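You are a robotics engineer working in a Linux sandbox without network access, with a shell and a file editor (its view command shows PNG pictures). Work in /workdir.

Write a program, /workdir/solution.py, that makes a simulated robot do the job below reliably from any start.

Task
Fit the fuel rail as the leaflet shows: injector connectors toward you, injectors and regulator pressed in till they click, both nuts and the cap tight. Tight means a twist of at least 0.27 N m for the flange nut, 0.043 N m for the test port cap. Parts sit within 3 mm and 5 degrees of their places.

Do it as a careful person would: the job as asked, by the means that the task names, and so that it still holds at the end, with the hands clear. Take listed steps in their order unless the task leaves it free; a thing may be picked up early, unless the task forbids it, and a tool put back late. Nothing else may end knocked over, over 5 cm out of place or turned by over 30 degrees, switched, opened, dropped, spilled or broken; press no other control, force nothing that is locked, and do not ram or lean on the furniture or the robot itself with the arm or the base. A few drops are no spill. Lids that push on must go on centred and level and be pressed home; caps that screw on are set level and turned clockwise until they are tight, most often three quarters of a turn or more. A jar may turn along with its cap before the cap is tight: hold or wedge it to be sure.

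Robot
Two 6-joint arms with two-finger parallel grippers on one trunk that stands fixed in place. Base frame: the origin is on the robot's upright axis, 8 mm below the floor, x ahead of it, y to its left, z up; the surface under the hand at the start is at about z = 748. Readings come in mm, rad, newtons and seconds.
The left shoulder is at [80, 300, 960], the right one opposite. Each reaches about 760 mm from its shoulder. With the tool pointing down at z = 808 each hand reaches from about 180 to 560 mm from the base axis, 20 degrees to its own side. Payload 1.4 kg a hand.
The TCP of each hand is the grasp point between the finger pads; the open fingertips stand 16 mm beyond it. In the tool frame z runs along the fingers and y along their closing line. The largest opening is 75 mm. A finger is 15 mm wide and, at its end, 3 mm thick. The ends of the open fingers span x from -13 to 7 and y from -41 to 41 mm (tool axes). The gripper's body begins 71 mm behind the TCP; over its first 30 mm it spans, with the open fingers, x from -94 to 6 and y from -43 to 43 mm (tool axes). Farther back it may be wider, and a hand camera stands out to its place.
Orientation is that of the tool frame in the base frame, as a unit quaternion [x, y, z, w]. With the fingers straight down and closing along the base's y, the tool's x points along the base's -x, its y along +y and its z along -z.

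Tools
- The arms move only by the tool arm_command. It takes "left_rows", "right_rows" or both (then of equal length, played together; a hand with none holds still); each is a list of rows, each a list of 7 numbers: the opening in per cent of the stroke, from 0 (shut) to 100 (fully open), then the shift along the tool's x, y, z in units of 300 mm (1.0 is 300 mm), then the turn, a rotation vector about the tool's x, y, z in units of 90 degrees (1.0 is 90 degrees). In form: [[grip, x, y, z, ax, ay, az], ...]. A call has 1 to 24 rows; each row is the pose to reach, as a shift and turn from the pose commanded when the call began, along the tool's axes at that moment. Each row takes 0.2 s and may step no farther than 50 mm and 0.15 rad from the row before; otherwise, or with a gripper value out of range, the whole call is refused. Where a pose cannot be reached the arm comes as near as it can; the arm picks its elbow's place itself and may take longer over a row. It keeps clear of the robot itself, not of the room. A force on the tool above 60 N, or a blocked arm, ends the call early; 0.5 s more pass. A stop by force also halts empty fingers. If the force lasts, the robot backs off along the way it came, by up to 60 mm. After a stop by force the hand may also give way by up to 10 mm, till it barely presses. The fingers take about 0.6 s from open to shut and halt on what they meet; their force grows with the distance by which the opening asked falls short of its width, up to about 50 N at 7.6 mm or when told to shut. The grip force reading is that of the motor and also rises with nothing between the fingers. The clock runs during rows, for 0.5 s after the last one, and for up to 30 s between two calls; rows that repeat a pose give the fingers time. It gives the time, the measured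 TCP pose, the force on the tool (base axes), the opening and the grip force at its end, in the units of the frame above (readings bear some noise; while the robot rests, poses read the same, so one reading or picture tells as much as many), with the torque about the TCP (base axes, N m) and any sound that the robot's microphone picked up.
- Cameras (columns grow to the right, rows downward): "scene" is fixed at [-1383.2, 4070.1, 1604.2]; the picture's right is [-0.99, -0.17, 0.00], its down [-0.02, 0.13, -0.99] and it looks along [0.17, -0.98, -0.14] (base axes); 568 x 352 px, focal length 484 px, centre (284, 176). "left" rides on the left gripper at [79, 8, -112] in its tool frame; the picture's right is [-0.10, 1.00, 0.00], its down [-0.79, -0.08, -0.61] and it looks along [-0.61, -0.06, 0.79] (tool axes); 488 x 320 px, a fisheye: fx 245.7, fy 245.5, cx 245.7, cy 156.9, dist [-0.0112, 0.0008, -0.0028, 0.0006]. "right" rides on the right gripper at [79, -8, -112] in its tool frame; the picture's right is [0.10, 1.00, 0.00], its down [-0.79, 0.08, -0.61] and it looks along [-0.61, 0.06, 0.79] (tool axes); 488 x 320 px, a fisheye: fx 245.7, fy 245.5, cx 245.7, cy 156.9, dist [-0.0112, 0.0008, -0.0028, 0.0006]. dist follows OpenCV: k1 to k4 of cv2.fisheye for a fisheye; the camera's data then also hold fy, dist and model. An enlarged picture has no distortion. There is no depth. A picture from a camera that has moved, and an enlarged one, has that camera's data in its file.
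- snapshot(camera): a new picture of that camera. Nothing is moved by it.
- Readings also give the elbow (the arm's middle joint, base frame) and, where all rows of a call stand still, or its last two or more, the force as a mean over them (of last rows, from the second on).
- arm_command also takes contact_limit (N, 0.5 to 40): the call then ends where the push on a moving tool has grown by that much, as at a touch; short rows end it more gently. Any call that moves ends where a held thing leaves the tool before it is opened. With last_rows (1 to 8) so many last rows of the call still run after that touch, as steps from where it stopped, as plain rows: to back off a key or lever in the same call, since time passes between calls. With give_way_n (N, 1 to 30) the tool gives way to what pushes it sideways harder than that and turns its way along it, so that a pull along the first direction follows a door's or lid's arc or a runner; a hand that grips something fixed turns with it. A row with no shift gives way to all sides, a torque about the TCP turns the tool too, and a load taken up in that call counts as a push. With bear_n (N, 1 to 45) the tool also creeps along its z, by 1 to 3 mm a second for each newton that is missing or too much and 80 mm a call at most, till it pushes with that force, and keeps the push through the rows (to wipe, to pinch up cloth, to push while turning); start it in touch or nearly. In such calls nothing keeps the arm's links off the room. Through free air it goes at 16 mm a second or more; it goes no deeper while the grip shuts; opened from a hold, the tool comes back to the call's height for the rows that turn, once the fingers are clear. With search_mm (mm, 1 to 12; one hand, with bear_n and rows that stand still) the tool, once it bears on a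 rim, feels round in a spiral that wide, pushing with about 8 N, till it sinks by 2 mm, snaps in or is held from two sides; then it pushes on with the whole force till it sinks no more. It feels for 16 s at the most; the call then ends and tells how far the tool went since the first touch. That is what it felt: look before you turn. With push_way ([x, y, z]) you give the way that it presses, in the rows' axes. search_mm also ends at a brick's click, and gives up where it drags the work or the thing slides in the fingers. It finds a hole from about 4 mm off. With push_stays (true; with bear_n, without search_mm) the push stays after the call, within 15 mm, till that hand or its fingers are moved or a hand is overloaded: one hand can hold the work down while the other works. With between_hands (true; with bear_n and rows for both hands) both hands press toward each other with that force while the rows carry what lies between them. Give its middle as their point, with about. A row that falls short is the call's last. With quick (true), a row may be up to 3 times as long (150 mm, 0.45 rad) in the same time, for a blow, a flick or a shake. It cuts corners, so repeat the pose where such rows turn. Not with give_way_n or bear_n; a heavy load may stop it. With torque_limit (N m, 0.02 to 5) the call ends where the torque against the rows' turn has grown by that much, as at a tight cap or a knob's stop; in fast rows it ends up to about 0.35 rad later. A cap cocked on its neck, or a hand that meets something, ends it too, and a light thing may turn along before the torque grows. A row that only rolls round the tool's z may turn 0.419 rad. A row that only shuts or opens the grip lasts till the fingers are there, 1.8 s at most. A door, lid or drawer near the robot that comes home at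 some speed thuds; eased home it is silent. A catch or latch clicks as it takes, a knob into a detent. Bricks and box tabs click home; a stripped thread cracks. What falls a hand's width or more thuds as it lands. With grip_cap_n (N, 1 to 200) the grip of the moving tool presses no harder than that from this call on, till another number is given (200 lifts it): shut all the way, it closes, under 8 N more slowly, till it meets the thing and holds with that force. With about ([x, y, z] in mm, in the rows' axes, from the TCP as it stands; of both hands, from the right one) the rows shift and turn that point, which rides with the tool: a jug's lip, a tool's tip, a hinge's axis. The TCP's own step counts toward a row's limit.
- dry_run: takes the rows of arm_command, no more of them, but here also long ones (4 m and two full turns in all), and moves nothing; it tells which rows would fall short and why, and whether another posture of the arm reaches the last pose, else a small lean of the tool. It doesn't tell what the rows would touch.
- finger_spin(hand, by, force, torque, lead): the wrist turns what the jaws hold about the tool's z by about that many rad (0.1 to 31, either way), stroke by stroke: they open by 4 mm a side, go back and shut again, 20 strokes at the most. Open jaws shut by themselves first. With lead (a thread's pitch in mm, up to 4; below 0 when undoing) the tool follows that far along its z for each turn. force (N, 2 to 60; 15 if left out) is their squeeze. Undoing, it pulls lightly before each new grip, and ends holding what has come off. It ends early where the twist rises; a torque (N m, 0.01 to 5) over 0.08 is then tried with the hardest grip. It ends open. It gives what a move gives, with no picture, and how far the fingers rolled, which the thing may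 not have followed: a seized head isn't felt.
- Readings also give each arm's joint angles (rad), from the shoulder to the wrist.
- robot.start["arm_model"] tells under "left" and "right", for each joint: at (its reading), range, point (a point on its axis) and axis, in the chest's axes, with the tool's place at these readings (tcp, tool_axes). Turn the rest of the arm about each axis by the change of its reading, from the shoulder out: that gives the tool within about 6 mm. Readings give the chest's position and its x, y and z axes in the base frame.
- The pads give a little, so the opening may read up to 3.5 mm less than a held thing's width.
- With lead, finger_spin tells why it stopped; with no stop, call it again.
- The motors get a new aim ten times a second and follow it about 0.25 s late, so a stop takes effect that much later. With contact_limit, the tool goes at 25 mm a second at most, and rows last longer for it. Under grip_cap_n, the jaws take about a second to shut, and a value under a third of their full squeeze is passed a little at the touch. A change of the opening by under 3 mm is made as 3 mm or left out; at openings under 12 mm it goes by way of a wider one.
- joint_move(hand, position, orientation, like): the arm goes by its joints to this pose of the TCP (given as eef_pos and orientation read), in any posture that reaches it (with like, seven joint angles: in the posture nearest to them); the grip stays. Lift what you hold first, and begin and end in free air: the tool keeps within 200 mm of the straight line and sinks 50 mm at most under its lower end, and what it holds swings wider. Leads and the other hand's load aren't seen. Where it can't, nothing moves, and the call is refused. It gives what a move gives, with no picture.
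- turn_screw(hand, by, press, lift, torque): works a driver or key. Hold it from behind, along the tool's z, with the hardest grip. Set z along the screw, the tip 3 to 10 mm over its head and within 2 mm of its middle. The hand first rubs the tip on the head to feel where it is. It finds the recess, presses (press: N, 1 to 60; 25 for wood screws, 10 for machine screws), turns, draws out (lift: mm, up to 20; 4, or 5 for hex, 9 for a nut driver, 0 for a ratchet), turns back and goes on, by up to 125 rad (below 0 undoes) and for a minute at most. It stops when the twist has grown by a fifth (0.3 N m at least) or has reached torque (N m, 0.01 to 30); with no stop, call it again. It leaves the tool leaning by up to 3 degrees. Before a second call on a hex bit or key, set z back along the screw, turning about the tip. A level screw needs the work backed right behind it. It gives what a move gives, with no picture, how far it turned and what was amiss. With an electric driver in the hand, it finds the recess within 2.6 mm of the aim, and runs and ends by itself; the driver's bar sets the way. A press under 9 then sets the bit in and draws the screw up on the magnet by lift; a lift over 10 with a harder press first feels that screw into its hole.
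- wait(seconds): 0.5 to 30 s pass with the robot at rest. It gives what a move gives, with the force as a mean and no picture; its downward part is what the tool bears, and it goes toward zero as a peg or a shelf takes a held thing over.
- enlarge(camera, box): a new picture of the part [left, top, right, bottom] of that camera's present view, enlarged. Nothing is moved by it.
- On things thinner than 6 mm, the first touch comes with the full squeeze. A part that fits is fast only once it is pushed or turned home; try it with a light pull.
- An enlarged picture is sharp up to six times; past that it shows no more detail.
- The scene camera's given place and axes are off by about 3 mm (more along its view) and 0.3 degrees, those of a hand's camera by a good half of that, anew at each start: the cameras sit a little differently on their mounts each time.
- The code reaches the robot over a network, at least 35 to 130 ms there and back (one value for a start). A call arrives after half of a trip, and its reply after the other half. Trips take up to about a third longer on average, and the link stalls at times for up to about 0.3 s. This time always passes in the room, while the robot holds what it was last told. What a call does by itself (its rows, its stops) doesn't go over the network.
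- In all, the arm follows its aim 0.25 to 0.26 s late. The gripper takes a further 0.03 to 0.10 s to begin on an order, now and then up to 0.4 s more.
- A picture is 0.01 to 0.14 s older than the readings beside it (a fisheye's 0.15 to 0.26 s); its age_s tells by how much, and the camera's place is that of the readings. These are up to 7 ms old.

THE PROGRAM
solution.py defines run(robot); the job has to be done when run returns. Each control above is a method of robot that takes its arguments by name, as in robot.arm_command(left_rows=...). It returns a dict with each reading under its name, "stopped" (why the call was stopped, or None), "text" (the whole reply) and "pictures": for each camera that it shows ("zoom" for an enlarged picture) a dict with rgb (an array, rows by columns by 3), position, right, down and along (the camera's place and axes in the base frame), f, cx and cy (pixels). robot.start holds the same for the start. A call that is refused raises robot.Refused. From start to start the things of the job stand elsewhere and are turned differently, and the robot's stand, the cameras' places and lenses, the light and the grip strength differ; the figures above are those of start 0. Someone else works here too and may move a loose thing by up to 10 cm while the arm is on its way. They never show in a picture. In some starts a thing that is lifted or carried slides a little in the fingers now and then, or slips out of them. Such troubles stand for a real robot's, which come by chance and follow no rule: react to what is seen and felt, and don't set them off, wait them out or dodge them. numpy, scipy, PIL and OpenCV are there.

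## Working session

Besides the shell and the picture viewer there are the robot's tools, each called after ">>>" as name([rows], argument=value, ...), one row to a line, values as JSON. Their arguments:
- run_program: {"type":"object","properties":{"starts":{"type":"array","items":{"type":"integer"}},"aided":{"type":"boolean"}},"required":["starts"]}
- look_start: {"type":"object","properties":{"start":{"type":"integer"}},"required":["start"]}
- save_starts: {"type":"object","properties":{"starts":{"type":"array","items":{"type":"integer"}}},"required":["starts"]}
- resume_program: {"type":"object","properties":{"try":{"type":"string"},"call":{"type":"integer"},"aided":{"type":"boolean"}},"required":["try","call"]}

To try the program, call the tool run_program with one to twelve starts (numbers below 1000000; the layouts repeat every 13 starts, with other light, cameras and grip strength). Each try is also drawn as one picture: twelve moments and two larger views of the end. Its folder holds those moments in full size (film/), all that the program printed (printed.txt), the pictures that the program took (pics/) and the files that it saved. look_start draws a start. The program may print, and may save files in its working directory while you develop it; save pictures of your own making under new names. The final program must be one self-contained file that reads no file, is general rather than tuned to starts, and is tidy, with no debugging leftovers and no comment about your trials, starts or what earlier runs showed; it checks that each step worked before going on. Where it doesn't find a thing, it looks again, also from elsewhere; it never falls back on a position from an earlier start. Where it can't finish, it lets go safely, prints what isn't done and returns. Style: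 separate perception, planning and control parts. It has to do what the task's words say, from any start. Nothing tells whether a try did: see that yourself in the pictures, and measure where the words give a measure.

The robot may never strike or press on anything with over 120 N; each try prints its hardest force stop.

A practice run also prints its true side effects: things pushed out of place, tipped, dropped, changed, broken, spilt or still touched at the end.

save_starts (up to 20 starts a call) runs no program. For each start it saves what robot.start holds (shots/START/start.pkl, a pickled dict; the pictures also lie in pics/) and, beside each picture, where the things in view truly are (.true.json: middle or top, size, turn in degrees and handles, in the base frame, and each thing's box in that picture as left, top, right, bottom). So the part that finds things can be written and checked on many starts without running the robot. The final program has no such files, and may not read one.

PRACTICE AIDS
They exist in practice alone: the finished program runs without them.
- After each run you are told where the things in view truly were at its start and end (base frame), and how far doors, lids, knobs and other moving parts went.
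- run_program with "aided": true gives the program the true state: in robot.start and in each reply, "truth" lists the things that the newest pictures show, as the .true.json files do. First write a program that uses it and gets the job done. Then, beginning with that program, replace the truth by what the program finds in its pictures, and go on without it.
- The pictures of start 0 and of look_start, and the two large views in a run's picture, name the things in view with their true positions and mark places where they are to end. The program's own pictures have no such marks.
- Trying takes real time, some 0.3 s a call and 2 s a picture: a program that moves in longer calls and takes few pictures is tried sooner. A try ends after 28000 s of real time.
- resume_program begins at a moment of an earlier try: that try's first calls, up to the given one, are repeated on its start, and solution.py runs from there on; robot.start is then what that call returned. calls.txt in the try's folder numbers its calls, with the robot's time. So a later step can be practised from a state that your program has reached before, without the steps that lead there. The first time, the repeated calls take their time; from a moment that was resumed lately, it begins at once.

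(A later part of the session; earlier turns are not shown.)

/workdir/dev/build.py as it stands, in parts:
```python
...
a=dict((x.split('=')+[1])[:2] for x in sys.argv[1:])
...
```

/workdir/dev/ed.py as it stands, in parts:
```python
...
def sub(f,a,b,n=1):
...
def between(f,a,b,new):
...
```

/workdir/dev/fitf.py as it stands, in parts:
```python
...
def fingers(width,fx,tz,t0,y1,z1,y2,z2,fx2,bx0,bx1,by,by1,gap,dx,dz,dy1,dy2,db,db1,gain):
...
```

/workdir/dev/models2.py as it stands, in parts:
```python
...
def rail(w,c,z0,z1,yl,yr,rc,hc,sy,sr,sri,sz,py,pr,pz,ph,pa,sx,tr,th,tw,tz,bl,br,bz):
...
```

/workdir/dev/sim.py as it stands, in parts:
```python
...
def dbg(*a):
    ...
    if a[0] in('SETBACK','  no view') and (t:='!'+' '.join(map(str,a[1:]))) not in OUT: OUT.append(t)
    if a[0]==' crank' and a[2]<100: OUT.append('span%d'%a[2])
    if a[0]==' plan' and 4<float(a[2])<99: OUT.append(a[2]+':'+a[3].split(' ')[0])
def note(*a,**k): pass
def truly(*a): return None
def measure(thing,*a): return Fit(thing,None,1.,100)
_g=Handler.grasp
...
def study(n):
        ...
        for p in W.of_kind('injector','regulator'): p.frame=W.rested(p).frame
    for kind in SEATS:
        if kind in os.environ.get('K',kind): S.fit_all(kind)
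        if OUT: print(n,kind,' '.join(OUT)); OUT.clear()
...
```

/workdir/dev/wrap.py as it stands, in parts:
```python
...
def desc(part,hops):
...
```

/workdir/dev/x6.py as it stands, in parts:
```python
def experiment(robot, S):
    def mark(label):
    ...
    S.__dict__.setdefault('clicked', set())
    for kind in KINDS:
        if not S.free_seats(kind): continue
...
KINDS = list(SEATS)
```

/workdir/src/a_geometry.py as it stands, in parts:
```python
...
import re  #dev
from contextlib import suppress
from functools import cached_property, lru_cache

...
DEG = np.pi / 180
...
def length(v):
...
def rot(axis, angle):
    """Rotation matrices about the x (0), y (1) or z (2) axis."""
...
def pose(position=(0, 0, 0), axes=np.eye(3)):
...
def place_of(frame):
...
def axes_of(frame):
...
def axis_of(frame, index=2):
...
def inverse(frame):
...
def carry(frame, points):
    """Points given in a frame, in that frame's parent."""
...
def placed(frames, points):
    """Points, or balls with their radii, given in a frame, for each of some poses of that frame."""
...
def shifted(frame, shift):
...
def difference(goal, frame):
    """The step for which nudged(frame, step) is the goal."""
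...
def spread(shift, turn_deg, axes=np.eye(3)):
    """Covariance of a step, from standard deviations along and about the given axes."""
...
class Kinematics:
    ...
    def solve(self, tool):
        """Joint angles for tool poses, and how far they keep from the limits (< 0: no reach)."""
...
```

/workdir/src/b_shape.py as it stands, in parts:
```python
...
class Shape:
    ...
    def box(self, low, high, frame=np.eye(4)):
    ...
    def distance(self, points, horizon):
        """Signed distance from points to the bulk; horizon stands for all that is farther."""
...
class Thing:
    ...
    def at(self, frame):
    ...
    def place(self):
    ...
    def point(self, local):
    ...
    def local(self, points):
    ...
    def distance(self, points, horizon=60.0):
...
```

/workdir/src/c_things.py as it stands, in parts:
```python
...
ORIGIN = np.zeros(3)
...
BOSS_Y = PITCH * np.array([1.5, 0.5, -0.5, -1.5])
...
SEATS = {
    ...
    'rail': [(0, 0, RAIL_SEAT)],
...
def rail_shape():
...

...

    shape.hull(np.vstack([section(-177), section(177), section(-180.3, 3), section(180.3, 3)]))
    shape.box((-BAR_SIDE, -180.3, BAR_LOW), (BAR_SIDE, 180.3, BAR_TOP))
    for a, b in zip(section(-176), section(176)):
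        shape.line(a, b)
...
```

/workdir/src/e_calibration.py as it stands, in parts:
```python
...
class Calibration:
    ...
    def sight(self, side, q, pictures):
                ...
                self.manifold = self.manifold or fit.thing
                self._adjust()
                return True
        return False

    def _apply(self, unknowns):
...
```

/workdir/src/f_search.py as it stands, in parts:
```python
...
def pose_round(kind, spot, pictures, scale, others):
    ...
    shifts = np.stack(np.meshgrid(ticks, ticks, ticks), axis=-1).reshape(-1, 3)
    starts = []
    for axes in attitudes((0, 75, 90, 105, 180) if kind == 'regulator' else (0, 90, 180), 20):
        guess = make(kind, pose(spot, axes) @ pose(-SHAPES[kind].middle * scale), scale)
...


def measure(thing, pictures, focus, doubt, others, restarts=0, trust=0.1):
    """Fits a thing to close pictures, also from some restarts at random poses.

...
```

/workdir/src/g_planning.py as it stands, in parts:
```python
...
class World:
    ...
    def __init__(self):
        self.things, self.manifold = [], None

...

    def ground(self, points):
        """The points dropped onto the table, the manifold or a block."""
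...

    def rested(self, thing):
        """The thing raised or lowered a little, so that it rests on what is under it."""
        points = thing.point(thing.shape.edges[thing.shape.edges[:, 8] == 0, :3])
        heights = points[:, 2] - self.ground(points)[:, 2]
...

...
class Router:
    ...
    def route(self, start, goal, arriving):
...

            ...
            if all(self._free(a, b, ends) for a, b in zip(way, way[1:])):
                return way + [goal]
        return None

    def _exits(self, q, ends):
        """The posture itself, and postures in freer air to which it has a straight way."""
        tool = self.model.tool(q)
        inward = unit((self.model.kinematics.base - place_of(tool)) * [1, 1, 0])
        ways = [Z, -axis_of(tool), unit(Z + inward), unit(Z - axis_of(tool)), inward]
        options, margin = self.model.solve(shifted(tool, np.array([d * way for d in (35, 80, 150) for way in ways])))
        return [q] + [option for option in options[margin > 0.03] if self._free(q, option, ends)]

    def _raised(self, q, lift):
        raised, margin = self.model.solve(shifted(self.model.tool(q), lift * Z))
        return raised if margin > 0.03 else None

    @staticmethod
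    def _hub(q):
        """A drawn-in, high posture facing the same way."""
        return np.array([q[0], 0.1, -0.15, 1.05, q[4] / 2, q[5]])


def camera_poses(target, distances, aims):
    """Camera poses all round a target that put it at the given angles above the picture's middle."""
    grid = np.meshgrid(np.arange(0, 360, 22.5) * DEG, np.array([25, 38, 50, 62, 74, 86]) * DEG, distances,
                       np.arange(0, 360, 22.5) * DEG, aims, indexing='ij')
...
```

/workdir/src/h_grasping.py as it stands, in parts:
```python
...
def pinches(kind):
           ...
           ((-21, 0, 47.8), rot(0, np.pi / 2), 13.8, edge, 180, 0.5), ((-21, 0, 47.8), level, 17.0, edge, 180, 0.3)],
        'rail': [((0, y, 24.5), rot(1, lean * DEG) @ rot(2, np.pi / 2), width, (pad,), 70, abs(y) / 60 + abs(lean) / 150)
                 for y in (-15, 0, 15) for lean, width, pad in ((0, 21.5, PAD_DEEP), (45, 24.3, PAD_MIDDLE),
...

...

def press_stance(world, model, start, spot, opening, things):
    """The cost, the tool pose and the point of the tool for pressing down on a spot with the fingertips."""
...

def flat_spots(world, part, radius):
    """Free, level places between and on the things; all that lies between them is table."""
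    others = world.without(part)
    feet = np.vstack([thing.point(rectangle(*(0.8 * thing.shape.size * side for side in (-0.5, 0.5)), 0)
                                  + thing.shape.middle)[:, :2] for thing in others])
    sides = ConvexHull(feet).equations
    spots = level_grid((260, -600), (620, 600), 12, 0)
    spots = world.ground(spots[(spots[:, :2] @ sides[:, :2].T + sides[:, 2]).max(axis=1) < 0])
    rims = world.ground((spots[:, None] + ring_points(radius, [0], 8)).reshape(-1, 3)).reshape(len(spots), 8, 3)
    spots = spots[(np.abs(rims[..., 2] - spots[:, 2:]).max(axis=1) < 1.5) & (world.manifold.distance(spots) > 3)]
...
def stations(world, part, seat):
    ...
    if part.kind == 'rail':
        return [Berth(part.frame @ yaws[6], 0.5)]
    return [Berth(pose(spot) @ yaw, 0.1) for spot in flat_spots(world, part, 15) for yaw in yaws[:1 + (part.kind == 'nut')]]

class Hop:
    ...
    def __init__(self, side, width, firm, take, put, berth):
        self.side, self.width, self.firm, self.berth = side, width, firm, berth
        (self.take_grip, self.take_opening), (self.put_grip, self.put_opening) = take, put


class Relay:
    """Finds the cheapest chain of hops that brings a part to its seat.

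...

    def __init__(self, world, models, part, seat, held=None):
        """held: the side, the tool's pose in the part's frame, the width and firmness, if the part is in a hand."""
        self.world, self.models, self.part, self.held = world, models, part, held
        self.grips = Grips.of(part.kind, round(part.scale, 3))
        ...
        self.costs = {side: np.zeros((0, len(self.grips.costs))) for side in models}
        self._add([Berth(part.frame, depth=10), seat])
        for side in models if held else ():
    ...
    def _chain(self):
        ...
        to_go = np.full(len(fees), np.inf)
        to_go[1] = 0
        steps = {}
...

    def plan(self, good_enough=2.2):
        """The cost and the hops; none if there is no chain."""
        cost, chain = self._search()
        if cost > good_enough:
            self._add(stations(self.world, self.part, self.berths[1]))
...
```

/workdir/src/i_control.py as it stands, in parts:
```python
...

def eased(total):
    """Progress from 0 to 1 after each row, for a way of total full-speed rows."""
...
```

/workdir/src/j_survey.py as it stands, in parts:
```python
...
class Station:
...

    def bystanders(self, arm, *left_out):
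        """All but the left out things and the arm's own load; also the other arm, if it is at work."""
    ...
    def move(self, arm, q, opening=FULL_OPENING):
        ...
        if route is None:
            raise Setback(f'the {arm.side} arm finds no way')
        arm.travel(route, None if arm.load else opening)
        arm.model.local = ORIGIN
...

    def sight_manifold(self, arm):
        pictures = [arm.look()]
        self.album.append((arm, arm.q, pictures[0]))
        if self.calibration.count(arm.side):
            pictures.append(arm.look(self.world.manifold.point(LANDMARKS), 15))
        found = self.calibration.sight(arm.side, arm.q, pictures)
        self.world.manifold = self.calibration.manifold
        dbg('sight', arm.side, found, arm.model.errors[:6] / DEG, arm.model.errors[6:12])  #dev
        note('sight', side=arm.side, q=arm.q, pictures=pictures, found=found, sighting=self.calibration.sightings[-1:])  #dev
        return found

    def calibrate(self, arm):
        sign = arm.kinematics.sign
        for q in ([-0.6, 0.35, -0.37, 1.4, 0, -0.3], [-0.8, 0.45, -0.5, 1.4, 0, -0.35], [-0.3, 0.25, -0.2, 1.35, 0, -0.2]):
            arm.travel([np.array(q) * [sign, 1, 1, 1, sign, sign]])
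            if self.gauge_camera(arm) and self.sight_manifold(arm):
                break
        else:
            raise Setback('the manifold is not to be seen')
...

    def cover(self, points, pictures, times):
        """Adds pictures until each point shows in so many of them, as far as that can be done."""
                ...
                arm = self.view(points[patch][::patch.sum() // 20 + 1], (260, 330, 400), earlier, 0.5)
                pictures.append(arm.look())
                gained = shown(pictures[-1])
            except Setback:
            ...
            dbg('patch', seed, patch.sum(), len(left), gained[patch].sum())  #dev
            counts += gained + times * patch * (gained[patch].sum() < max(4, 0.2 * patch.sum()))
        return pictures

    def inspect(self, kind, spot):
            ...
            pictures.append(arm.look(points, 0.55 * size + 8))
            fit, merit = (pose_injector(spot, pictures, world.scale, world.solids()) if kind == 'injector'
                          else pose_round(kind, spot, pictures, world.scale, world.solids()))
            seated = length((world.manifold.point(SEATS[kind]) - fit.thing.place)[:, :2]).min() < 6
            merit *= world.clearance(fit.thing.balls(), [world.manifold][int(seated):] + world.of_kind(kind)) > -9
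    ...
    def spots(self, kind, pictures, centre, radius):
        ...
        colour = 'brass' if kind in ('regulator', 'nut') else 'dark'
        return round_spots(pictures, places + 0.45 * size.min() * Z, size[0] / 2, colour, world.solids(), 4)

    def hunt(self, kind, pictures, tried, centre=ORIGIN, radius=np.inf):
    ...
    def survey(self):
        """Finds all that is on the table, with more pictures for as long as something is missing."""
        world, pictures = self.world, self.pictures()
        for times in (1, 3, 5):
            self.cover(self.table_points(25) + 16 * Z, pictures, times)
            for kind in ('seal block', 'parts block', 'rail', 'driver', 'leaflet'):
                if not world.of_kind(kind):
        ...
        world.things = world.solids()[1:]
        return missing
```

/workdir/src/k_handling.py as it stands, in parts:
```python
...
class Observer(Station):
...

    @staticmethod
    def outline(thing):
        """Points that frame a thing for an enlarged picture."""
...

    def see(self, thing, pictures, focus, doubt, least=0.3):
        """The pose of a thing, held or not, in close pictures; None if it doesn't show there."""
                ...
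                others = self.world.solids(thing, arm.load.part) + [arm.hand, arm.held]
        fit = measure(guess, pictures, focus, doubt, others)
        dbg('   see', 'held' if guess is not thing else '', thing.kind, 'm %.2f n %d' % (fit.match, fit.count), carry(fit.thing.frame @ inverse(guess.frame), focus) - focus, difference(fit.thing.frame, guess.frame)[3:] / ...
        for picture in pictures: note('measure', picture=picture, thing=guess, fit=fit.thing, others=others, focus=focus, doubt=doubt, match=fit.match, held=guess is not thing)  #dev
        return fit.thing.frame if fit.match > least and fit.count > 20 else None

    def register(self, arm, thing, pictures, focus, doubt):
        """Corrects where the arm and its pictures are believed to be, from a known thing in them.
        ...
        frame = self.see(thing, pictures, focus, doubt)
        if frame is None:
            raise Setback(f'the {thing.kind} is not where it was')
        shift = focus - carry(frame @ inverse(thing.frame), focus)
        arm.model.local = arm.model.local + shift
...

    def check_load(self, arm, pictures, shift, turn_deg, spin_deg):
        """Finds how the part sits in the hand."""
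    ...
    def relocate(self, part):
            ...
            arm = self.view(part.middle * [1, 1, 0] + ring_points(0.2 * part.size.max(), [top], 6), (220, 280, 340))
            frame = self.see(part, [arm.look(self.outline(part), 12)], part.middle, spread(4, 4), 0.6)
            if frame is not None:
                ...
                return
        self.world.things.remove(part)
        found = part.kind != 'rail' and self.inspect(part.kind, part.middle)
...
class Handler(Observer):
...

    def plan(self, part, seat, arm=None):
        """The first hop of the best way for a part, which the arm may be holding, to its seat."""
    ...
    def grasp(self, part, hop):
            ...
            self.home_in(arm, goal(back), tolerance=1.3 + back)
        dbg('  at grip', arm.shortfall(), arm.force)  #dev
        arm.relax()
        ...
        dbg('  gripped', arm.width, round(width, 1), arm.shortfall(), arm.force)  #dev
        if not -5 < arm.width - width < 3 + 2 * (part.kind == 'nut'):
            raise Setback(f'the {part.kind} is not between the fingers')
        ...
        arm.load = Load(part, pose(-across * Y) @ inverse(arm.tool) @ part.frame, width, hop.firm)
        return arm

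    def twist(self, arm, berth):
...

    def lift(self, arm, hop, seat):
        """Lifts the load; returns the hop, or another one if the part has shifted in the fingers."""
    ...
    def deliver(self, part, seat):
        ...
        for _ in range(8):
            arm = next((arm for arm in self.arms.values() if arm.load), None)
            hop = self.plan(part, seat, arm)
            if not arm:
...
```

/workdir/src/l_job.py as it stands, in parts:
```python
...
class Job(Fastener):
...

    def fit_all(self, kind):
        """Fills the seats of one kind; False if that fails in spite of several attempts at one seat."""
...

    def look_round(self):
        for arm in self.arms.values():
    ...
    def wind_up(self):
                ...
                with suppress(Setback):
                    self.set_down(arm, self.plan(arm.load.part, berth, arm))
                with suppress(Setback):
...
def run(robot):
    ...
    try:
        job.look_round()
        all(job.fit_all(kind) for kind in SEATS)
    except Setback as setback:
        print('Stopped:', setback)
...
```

```bash
cd /workdir && python3 - <<'E'
exec(open('/workdir/dev/ed.py').read())
# rail bulk and grips
sub('src/c_things.py',"    shape.box((-BAR_SIDE, -180.3, BAR_LOW), (BAR_SIDE, 180.3, BAR_TOP))\n","""    for x, z in ((0, 3.2), (3.2, 0)):
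        shape.box((x - BAR_SIDE, -180.3, BAR_LOW + z), (BAR_SIDE - x, 180.3, BAR_TOP - z))
""")
between('src/h_grasping.py',"        'rail': [((0, y","    }[kind]",'''        'rail': [((0, y, 24.5), rot(2, np.pi / 2), 21.5, (PAD_MIDDLE if 30 < abs(y) < 60 else PAD_DEEP,), 70, abs(y) / 70)
                 for y in (-62, -45, -28, -15, 0, 15, 28, 45, 62)]
        + [((0, y, 24.5), rot(1, lean * DEG) @ rot(2, np.pi / 2), 24.3, (PAD_MIDDLE,), 70, 0.95)
           for y in (-20, 0, 20) for lean in (-45, 45)],
''')
sub('src/h_grasping.py','''def press_stance(''','''def evolve(merit, low, high, rounds=6):
    """The best row of parameters between the bounds that a random search finds, with its merit."""
    random, span = np.random.default_rng(0), np.subtract(high, low)
    rows = random.uniform(low, high, (12000, len(span)))
    for size in 0.06 * 0.7 ** np.arange(rounds):
        best = rows[np.argsort(-merit(rows))[:20]]
        rows = np.clip(np.vstack([best, random.normal(np.repeat(best, 25, axis=0), size * span)]), low, high)
    merits = merit(rows)
    return rows[merits.argmax()], merits.max()


class Snatch:
    """The best use of one pinch on a part in a narrow place; the fingers may come in askew and turn the part."""

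    def __init__(self, world, model, part, pinch):
        self.world, self.model, self.part = world, model, part
        self.place, self.axes, width, _, most, self.cost = pinch
        self.width = width * part.scale
        row, self.merit = evolve(self._merits, (-3, -np.pi, -most * DEG, -2.8, 10, -0.6, 3),
                                 (3, np.pi, most * DEG, 3.3, 15, 0.6, 12))
        (self.take_grip,), (self.held_grip,) = self._grips(row[None])
        self.opening = self.width + 2 * row[-1]

    def _grips(self, rows):
        along, turn, tilt, pad_x, pad_z, skew, _ = rows.T
        turn = turn if length(self.place[:2]) == 0 else np.pi * (turn > 0)
        frames = pose(self.part.scale * (self.place + np.outer(along, Z)), self.axes @ rot(2, turn))
        hands = pose(axes=rot(1, np.pi - tilt)) @ pose(-np.outer(pad_x, X) - np.outer(pad_z, Z))
        return frames @ pose(axes=rot(0, skew)) @ hands, frames @ hands

    def _own_gap(self, tools, openings):
        balls = placed(tools, hand_balls(openings)[..., :-len(BODY_BALLS), :])
        return (self.part.distance(balls[..., :3].reshape(-1, 3), 20).reshape(balls.shape[:2]) - balls[..., 3]).min(axis=1)

    def _merits(self, rows):
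        takes, holds = (self.part.frame @ grips for grips in self._grips(rows))
        stops = np.stack([opened(takes, rows[:, -1]), takes @ pose(-BACK_OFF / 2 * Z), takes, shifted(takes, 24 * Z),
                          takes @ pose(-BACK_OFF * Z)])
        q, margins = self.model.solve(stops)
        merits = margins.min(axis=0) - 1000
        fair = np.flatnonzero((margins.min(axis=0) > 0.8 * JOINT_MARGIN) & (axis_of(takes)[:, 2] < 0))[:900]
        if len(fair):
            *_, pad_z, skew, gap = rows[fair].T
            openings = self.width + 2 * np.outer((1, 1, 0, 0), gap)
            balls = arm_balls(self.model, q[:4, fair], padded_hand(openings))
            room = self.world.clearance(balls, self.world.without(self.part), 3).min(axis=0)
            astride = self._own_gap(stops[0, fair], openings[0])
            lack = np.minimum([room, astride - 2, self._own_gap(holds[fair], self.width + 3) - 1], 0).sum(axis=0)
            merits[fair] = (0.6 * room + 0.3 * np.minimum(astride, 4) - 4 * skew ** 2 - 0.2 * np.maximum(pad_z - 12.5, 0)
                            - self.cost + 8 * lack)
        return merits


def press_stance(''')
sub('src/h_grasping.py','''def flat_spots(world, part, radius):
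    """Free, level places between and on the things; all that lies between them is table."""
    others = world.without(part)
    feet = np.vstack([thing.point(rectangle(*(0.8 * thing.shape.size * side for side in (-0.5, 0.5)), 0)
                                  + thing.shape.middle)[:, :2] for thing in others])
    sides = ConvexHull(feet).equations
    spots = level_grid((260, -600), (620, 600), 12, 0)
    spots = world.ground(spots[(spots[:, :2] @ sides[:, :2].T + sides[:, 2]).max(axis=1) < 0])
''','''def flat_spots(world, part, radius):
    """Free, level places between and on the things."""
    others, spots = world.without(part), level_grid((260, -600), (620, 600), 12, 0)
    spots = world.ground(spots[world.over_table(spots)])
''')
sub('src/g_planning.py','''    def ground(self, points):''','''    def stake_out(self):
        """Takes all that lies between the things for table."""
        feet = [thing.point(rectangle(-0.45 * thing.shape.size, 0.45 * thing.shape.size, 0) + thing.shape.middle)
                for thing in self.solids()]
        self.table_sides = ConvexHull(np.vstack(feet)[:, :2]).equations

    def over_table(self, points):
        return (points[..., :2] @ self.table_sides[:, :2].T + self.table_sides[:, 2]).max(axis=-1) < 0

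    def with_fitted(self, kinds):
        """This world with all seats of these kinds filled as well."""
        world = copy(self)
        world.things = self.things + [make(kind, pose(self.manifold.point(seat), axes_of(self.manifold.frame)), self.scale)
                                      for kind in kinds for seat in SEATS[kind]]
        return world

    def ground(self, points):''')
sub('src/g_planning.py',"self.things, self.manifold = [], None","self.things, self.manifold, self.table_sides = [], None, None")
sub('src/g_planning.py','''so that it rests on what is under it."""
''','''so that it rests on what is under it, unless it stands in a hole."""
        if thing.kind in ('injector', 'regulator') and axis_of(thing.frame)[2] > 0.94:
            return thing
''')
sub('src/a_geometry.py',"from functools","from copy import copy\nfrom functools")
sub('src/a_geometry.py',"from contextlib","from collections import Counter\nfrom contextlib")
sub('src/h_grasping.py',"""        return [Berth(part.frame @ yaws[6], 0.5)]
""","""        rails = [part.at(shifted(part.frame, shift) @ pose(axes=rot(2, turn * DEG)))
                 for shift in level_grid((-90, -40), (60, 40), 30, 0) for turn in (0, 170, 180, 190)]
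        return [Berth(rail.frame, 0.5) for rail in rails if world.over_table(rail.point(np.outer(BOSS_Y, Y))).all()
                and min(thing.distance(rail.balls()[:, :3]).min() for thing in world.without(part)) > 18][::3]
""")
sub('src/h_grasping.py',"""(self.put_grip, self.put_opening) = take, put
""","""(self.put_grip, self.put_opening) = take, put
        self.held_grip = self.take_grip
""")
sub('src/h_grasping.py',"that brings a part to its seat.","that brings a part to one of some berths, the goals.")
sub('src/h_grasping.py',"def __init__(self, world, models, part, seat, held=None):","def __init__(self, world, models, part, goals, held=None):")
sub('src/h_grasping.py',"self.world, self.models, self.part, self.held = world, models, part, held","self.world, self.models, self.part, self.goals = world, models, part, goals")
sub('src/h_grasping.py',"depth=10), seat])","depth=10), *goals])")
sub('src/h_grasping.py',"to_go[1] = 0","to_go[1:1 + len(self.goals)] = 0")
sub('src/h_grasping.py',"""    def plan(self, good_enough""","""    def taking_cost(self):
        for side in self.models:
            self._rate(side, 0)
        return min((costs[0] + self.grips.costs).min() for costs in self.costs.values())

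    def plan(self, good_enough""")
sub('src/h_grasping.py',"if cost > good_enough:","if cost > good_enough and len(self.goals) == 1:")
open('/workdir/src/h_grasping.py','a').write('''

def plan_hops(world, models, part, goals, held=None):
    """The cost and the hops of the best chain; it begins with a snatch where no common grip will do."""
    cost, hops = Relay(world, models, part, goals, held).plan()
    if held or part.kind == 'rail' or hops and hops[0].firm:
        return cost, hops
    snatches = [(side, Snatch(world, model, part, pinch)) for side, model in models.items() for pinch in pinches(part.kind)
                if length(part.middle - model.kinematics.base) < 800]
    for side, snatch in sorted(snatches, key=lambda option: -option[1].merit)[:4]:
        dbg('  snatch', side, '%.1f w%.0f' % (snatch.merit, snatch.width / part.scale), length(difference(snatch.take_grip, snatch.held_grip)[3:]) // DEG)  #dev
        if snatch.merit > (0 if hops else -2.5):
            held = side, snatch.held_grip, snatch.width, snatch.cost < 1
            snatched = Relay(world, models, part, goals, held).plan()
            for first in snatched[1][:1]:
                first.take_grip, first.take_opening = snatch.take_grip, snatch.opening
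                return snatched
    return cost, hops
''')
# router
sub('src/g_planning.py',"""                return way + [goal]
        return None
""",'''                return way + [goal]
        return self._grown([[[end, q] for q in options] for end, options in zip((start, goal), exits)], ends)

    def _grown(self, trees, ends):
        """A way found by growing the free ways from both ends toward random postures until they meet."""
        random, limits = np.random.default_rng(0), self.model.kinematics.LIMITS + [0.1, -0.1]
        for turn in range(500):
            near, far = trees[turn % 2], trees[1 - turn % 2]
            aim = np.clip(random.normal(near[random.integers(len(near))][-1], 0.4), *limits.T)
            way = min(near, key=lambda way: travel_length(way[-1], aim))
            q = way[-1] + (aim - way[-1]) * min(1, random.uniform(20, 160) / travel_length(way[-1], aim))
            solved, margin = self.model.solve(self.model.tool(q))
            if margin > 0.03 and np.allclose(solved, q, atol=1e-3) and self._free(way[-1], q, ends):
                near.append(way + [q])
                for other in sorted(far, key=lambda way: travel_length(way[-1], q))[:2]:
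                    if self._free(q, other[-1], ends):
                        return self._shortened((near[-1] + other[::-1])[::1 - 2 * (turn % 2)], ends)
        return None

    def _shortened(self, way, ends):
        """The way after its first posture, without needless detours."""
        step = next((k for k in range(len(way) - 1, 1, -1) if self._free(way[0], way[k], ends)), 1)
        return [way[step]] + (self._shortened(way[step:], ends) if step < len(way) - 1 else [])
''')
# survey
between('src/j_survey.py',"    def sight_manifold","    def calibrate",'''    def sight_manifold(self, arm):
        """Takes and returns a wide picture; if the manifold is in it, that goes into the arms' calibration."""
        pictures, known = [arm.look()], self.calibration.count(arm.side)
        self.album.append((arm, arm.q, pictures[0]))
        if known:
            marks = self.world.manifold.point(LANDMARKS)
            if np.mean(pictures[0].sees(marks) & (length(marks - pictures[0].eye) < 600)) < 0.3:
                return pictures[0]
            pictures.append(arm.look(marks, 15))
        found = self.calibration.sight(arm.side, arm.q, pictures)  #dev
        if 0:  #dev
         self.calibration.sight(arm.side, arm.q, pictures)
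        self.world.manifold = self.calibration.manifold
        dbg('sight', arm.side, found, arm.model.errors[:6] / DEG, arm.model.errors[6:12])  #dev
        note('sight', side=arm.side, q=arm.q, pictures=pictures, found=found, sighting=self.calibration.sightings[-1:])  #dev
        return pictures[0]

'''.replace('''        found = self.calibration.sight(arm.side, arm.q, pictures)  #dev
        if 0:  #dev
         self.calibration.sight(arm.side, arm.q, pictures)
''','''        self.calibration.sight(arm.side, arm.q, pictures)
        found = self.calibration.count(arm.side) > known  #dev
'''))
sub('src/e_calibration.py',"""                self._adjust()
                return True
        return False
""","""                self._adjust()
""")
sub('src/j_survey.py',"""            if self.gauge_camera(arm) and self.sight_manifold(arm):
                break
""","""            if self.gauge_camera(arm):
                self.sight_manifold(arm)
            if self.calibration.count(arm.side):
                break
""")
sub('src/j_survey.py',"def cover(self, points, pictures, times):","def cover(self, points, pictures, times, look=Arm.look):")
sub('src/j_survey.py',"                pictures.append(arm.look())\n","                pictures.append(look(arm))\n")
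sub('src/j_survey.py',"0.2 * patch.sum()))\n        return pictures\n","0.2 * patch.sum()))\n")
sub('src/j_survey.py',"""        world, pictures = self.world, self.pictures()
        for times in (1, 3, 5):
            self.cover(self.table_points(25) + 16 * Z, pictures, times)
""","""        self.cover(self.table_points(25) + 16 * Z, self.pictures(), 1, self.sight_manifold)
        world, pictures = self.world, self.pictures()
        for times in (0, 2, 3, 5):
            self.cover(self.table_points(25) + 16 * Z, pictures, times)
""")
sub('src/j_survey.py',"""        return missing
""","""        world.stake_out()
""")
sub('src/j_survey.py',"""        return round_spots(pictures, places + 0.45 * size.min() * Z, size[0] / 2, colour, world.solids(), 4)
""","""        guesses = []
        for spot in round_spots(pictures, places + 0.45 * size.min() * Z, size[0] / 2, colour, world.solids(), 9):
            views = best_views(pictures, spot[None], world.solids(), 4)
            guesses += [pose_round(kind, spot, views, world.scale, world.solids())] if views else []
        order = np.argsort([0.02 * rank - merit for rank, (_, merit) in enumerate(guesses)])
        return [guesses[index][0].thing.middle for index in order[:3]]
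""")
sub('src/j_survey.py',"""            raise Setback(f'the {arm.side} arm finds no way')
""","""            note('noway', router=self.router(arm, arm.asked), start=arm.intended, goal=q, arriving=self.router(arm, opening))  #dev
            raise Setback(f'the {arm.side} arm finds no way')
""")
# observer
sub('src/k_handling.py',"def see(self, thing, pictures, focus, doubt, least=0.3):","def see(self, thing, pictures, focus, doubt):")
sub('src/k_handling.py',"""        fit = measure(guess, pictures, focus, doubt, others)
""","""        fit = measure(guess, pictures, focus, doubt, others)
        if fit.match < 0.66:
            wider = measure(guess, pictures, focus, 9 * doubt, others, restarts=20)
            dbg('   wider %.2f %.2f' % (fit.match, wider.match))  #dev
            fit = wider if wider.match > fit.match + 0.1 else fit
""")
sub('src/k_handling.py',"""        return fit.thing.frame if fit.match > least and""","""        least = 0.35 if thing.kind == 'seal' and guess is not thing else 0.52
        return fit.thing.frame if fit.match > least and""")
sub('src/k_handling.py','''    def check_load(''','''    def anchor(self, arm, part, spot):
        """With the arm registered to a loose part: corrects the places of both by the big things near a spot."""
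        def shift_both(shift):
            part.frame, arm.model.local = shifted(part.frame, shift), arm.model.local + shift

        if length(arm.model.local) > 7:
            shift_both(-arm.model.local)
        near = [thing for thing in self.world.solids(part) if thing.size.max() > 200 and thing.distance(spot[None])[0] < 45
                and thing.place[2] + thing.size[2] > part.middle[2] - 1]
        for thing in near:
            frame = self.see(thing, [arm.look(spot[None], 100)], spot, spread(3, 0.3))
            shift = ORIGIN if frame is None else carry(frame @ inverse(thing.frame), spot) - spot
            if thing is near[0]:
                shift_both(-shift)
            else:
                thing.frame = shifted(thing.frame, shift * [1, 1, 0])
        shift_both(self.world.rested(part).place - part.place)

    def check_load(''')
sub('src/k_handling.py',"""        if frame is None:
            raise Setback(f'the {part.kind} is not in the hand as it was taken')
""","""        if frame is None and arm.width > 5 and part.kind != 'rail':
            fit, merit = pose_part(part.kind, arm.held.middle, pictures, part.scale, self.world.solids(part))
            dbg('   in hand anew %.2f' % merit)  #dev
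            frame = fit.thing.frame if merit > 0.6 else None
        if frame is None:
            raise Setback(f'the {part.kind} is not in the hand as it was taken')
""")
between('src/k_handling.py',"            frame = self.see(part, [arm.look(self.outline(part), 12)]","        self.world.things.remove(part)","""            part.frame = self.register(arm, part, [arm.look(self.outline(part), 20)], part.middle, spread(4, 4))
            return self.anchor(arm, part, part.middle)
""")
sub('src/f_search.py',"def measure(",'''def pose_part(kind, spot, pictures, scale, others):
    """The best fit of a part of that kind near the spot, with its merit."""
    if kind == 'injector':
        return pose_injector(spot, pictures, scale, others)
    return pose_round(kind, spot, pictures, scale, others)


def measure(''')
sub('src/f_search.py',"attitudes((0, 75, 90, 105, 180) if kind == 'regulator' else (0, 90, 180), 20)","attitudes(tilts, 20)")
sub('src/f_search.py',"""    starts = []
    for axes in attitudes(""","""    tilts = {'regulator': (0, 55, 75, 90, 105, 125, 180), 'seal': (0, 90), 'spacer': (0, 90)}.get(kind, (0, 90, 180))
    starts = []
    for axes in attitudes(""")
between('src/j_survey.py',"            fit, merit = (pose_injector","            seated =","            fit, merit = pose_part(kind, spot, pictures, world.scale, world.solids())\n")
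# handler
between('src/k_handling.py',"    def plan(self","        dbg('  at grip'",'''    def plan(self, part, goals, arm=None):
        """The first hop of the best way for a part, which the arm may be holding, to one of the berths."""
        held = arm and (arm.side, inverse(arm.load.frame), arm.load.width, arm.load.firm)
        cost, hops = plan_hops(self.world, self.calibration.models, part, goals, held)
        dbg(' plan', part.kind, '%.2f' % cost, desc(part, hops))  #dev
        if not hops:
            raise NoGrip(f'there is no way to bring the {part.kind} to its place')
        return hops[0]

    def has_room(self, arm, part, hop):
        tool = part.frame @ hop.take_grip
        q, margins = arm.model.solve(np.stack([tool, opened(tool, (hop.take_opening - hop.width) / 2)]))
        balls = arm_balls(arm.model, q, hand_balls([hop.width, hop.take_opening]))
        dbg('  room %.1f' % self.world.clearance(balls, self.world.without(part), 9).min(), margins.min(), arm.model.local)  #dev
        return margins.min() > 0.02 and self.world.clearance(balls, self.world.without(part), 3).min() > -0.8

    def grasp(self, part, hop):
        """Shuts a hand on the part and returns its arm; None if the part turns out to lie so that there's no room."""
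        arm, grip, width, opening = self.arms[hop.side], hop.take_grip, hop.width, hop.take_opening

        def goal(back):
            return opened(part.frame @ grip, (opening - width) / 2) @ pose(-back * Z)

        upright = axis_of(part.frame)[2] > 0.99 and part.kind != 'injector'
        turn = (0.3, 0.3, 6 if part.kind == 'nut' else 1) if upright else (2, 2, 3)
        self.go_to(arm, part.frame @ grip @ pose(-BACK_OFF * Z), opening)
        for back, slack in ((16, 4), (0, 1)):
            pinch = carry(part.frame @ grip, PAD_MIDDLE)
            part.frame = self.register(arm, part, [arm.look(self.outline(part), 2 + 2 * slack)], pinch, spread(slack, turn))
            if back:
                self.anchor(arm, part, pinch)
                if not self.has_room(arm, part, hop):
                    return None
            self.home_in(arm, goal(back), tolerance=1.3 + back)
        if length(arm.shortfall()) > 4.5:
            raise Setback(f'the fingers meet something beside the {part.kind}')
''')
between('src/k_handling.py',"        if not -5 < arm.width - width","        return arm\n",'''        askew = length(difference(grip, hop.held_grip)[3:])
        if not -5 < arm.width - width < 3 + 2 * (part.kind == 'nut') + 20 * askew:
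            raise Setback(f'the {part.kind} is not between the fingers')
        miss = inverse(arm.tool) @ part.frame @ grip
        arm.load = Load(part, pose(-miss[1, 3] * Y) @ miss @ inverse(hop.held_grip), width, hop.firm)
''')
between('src/k_handling.py',"    def lift(self","    @staticmethod\n    def aim(",'''    def lift(self, arm, hop, goals):
        """Lifts the load; returns the hop, or another one if the part has shifted in the fingers."""
        arm.glide(shifted(arm.tool, 24 * Z), pace=5)
        self.check_load(arm, [arm.look(self.outline(arm.held))], 1.5, 3, 5)
        strayed = difference(inverse(arm.load.frame), hop.held_grip)
        if length(strayed[:3]) > 4 or length(strayed[3:]) > 8 * DEG:
            return self.plan(arm.load.part, goals, arm)
        return hop

    def deliver(self, part, *goals):
        """Moves a part, by as many hops as it takes, until it is held in the mouth of one of the berths."""
        for _ in range(10):
            arm = next((arm for arm in self.arms.values() if arm.load), None)
            hop = self.plan(part, goals, arm)
            if arm:
                self.set_down(arm, hop)
            elif not (arm := self.grasp(part, hop)):
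                continue
            elif not (hop.berth.holds(part) and self.twist(arm, hop.berth)):
                hop = self.lift(arm, hop, goals)
                self.set_down(arm, hop)
            if hop.berth in goals:
                return arm, hop
            self.leave(arm, hop)
        raise Setback(f'the {part.kind} cannot be taken as its place needs it')

    def leave(self, arm, hop):
        """Lowers the load into the hop's berth and lets go of it."""
        part, berth = arm.load.part, hop.berth
        self.lower(arm, berth, -1.5)
        if berth.host and arm.shortfall()[2] < -6:
            self.wiggle(arm)
        self.let_go(arm, hop.put_opening)
        if berth.host:
            part.frame = pose(place_of(berth.frame), axes_of(part.frame))
            self.review(arm, part, berth.host, spread((0.5, 0.5, 3), (2, 2, 8)))
        else:
            part.frame = self.world.rested(part).frame

''')
sub('src/i_control.py','''def eased(''','''class NoGrip(Setback):
    """No hand can take a part as it lies."""


def eased(''')
# job
between('src/l_job.py',"    def fit_all(","    def look_round(",'''    def attempt(self, part, step, *arguments):
        try:
            step(part, *arguments)
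        except Setback as setback:
            dbg('SETBACK', setback)  #dev
            with suppress(Setback):
                self.recover(part)

    def loose(self, *kinds):
        """The part that a hand still holds, or else those of these kinds that aren't fitted."""
        return ([arm.load.part for arm in self.arms.values() if arm.load]
                or [part for part in self.world.of_kind(*kinds) if part not in self.fitted])

    def fit_all(self, kind):
        """Fills the seats of one kind; False if several attempts in a row fail."""
        failures = Counter()
        while self.free_seats(kind) and sum(failures.values()) < MOST_ATTEMPTS:
            seats, parts = self.free_seats(kind), self.loose(kind) or self.seek(kind)
            if not parts:
                return False
            part, seat = min(((part, seat) for part in parts for seat in seats), key=lambda pair: (
                not pair[1].holds(pair[0]), failures[pair[0]] // 2, seats.index(pair[1]), -pair[0].place[0]))
            self.attempt(part, self.fit, seat, 0.55 if failures[part] < 3 else 1.0)
            failures = Counter() if part in self.fitted else failures + Counter([part])
        return not self.free_seats(kind)

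    def hemmed_in(self, part):
        """Whether a part will be hard to take by the time that its turn has come."""
        world = self.world.with_fitted(('injector',) if part.kind == 'injector' else ('injector', 'rail'))
        return Relay(world, self.calibration.models, part, []).taking_cost() > 2

    def fetch(self, part):
        """Brings a part out into the open."""
        seat = self.seats(part.kind)[0]
        self.leave(*self.deliver(part, *(berth for berth in stations(self.world, part, seat)
                                         if berth.host is not self.world.manifold)))

    def lay_out(self):
        """Fetches the parts that lie too close to the manifold while there is still room to do so."""
        tries = Counter()
        for _ in range(12):
            parts = [part for part in self.loose(*CLICKING) if self.holder() or tries[part] < 4
                     and self.world.manifold.distance(part.middle[None], 90)[0] < 89 and self.hemmed_in(part)]
            if not parts:
                break
            part = min(parts, key=lambda part: (tries[part], -abs(self.world.manifold.local(part.middle)[1])))
            dbg('FETCH', part.kind, self.world.manifold.local(part.middle))  #dev
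            self.attempt(part, self.fetch)
            tries[part] += 1

''')
sub('src/l_job.py',"self.plan(arm.load.part, berth, arm)","self.plan(arm.load.part, [berth], arm)")
sub('src/l_job.py',"        job.look_round()\n","        job.look_round()\n        job.lay_out()\n")
sub('src/k_handling.py',"            arm = next((arm for arm in self.arms.values() if arm.load), None)\n","            arm = self.holder()\n")
sub('src/j_survey.py',"    def bystanders(","""    def holder(self):
        return next((arm for arm in self.arms.values() if arm.load), None)

    def bystanders(""")
sub('dev/sim.py',"    for kind in SEATS:\n        if kind in","    W.stake_out()\n    if 'lay' in os.environ.get('K','lay'): S.lay_out()\n    for kind in SEATS:\n        if kind in")
sub('dev/sim.py',"    if a[0]==' crank'","    if a[0]=='FETCH': OUT.append('F:%s%s'%(a[1][:3],a[2].astype(int)))\n    if a[0]=='  snatch' and not OUT[-1:]==['sn']: OUT.append('%s/%d'%(a[2],a[3])); OUT.append('sn')\n    if a[0]==' crank'")
sub('dev/sim.py',"def measure(thing,*a):","def measure(thing,*a,**k):")
sub('dev/x6.py',"    for kind in KINDS:","    if getattr(S.world, 'table_sides', None) is None: S.world.stake_out()\n    if not S.fitted: S.lay_out(); mark('laid')\n    for kind in KINDS:")
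E
python3 dev/build.py exp=dev/x6.py state=048_start29:569,048_start32:587,048_start36:557; (K=lay,rail timeout 560 sh dev/par.sh dev/sim.py | cut -c1-330)
```

```text
3323 lines
0 seal F:inj[184  75  10] -26.5 w16/14 sn !there is no way to bring the injector to its place F:inj[184  75  10] -26.5 w16/14 sn F:inj[184  75  10] -26.5 w16/14 sn F:inj[184  75  10] -26.5 w16/14 sn
0 81s 23 calls
1 2s 18 calls
2 seal F:inj[153 -38  13] 4.50:Rw13@0,11(47/13>54/35)
2 5s 30 calls
3 seal F:inj[ 86 182  16] 1.5 w22/2 sn
3 40s 28 calls
4 seal F:inj[155 135  13] 2.1 w22/2 sn F:inj[140   4  15] -113.2 w17/31 sn !there is no way to bring the injector to its place F:inj[140   4  15] -113.2 w17/31 sn F:inj[140   4  15] -113.2 w17/31 sn F:inj[140   4  15] -113.2 w17/31 sn
4 141s 33 calls
5 seal F:reg[  40 -254   19] 3.0 w34/0 sn F:inj[151  65  10] -119.5 w16/29 sn !there is no way to bring the injector to its place F:inj[151  65  10] -119.5 w16/29 sn F:inj[151  65  10] -119.5 w16/29 sn F:inj[151  65  10] -119.5 w16/29 sn
5 rail 5.20:R(10/0>9/0)up420,-72
5 86s 47 calls
6 seal F:reg[ 153 -114   19] 2.0 w40/23 sn
6 10s 29 calls
7 seal F:inj[158 196  10] 2.8 w22/5 sn F:reg[ 171 -133   21] 0.5 w40/20 sn
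7 24s 40 calls
8 seal F:inj[143  -8  14] -3.3 w14/0 sn !there is no way to bring the injector to its place F:inj[143  -8  14] -3.3 w14/0 sn F:inj[143  -8  14] -3.3 w14/0 sn F:inj[143  -8  14] -3.3 w14/0 sn
8 84s 22 calls
9 2s 18 calls
10 2s 18 calls
11 2s 18 calls
12 1s 18 calls
```

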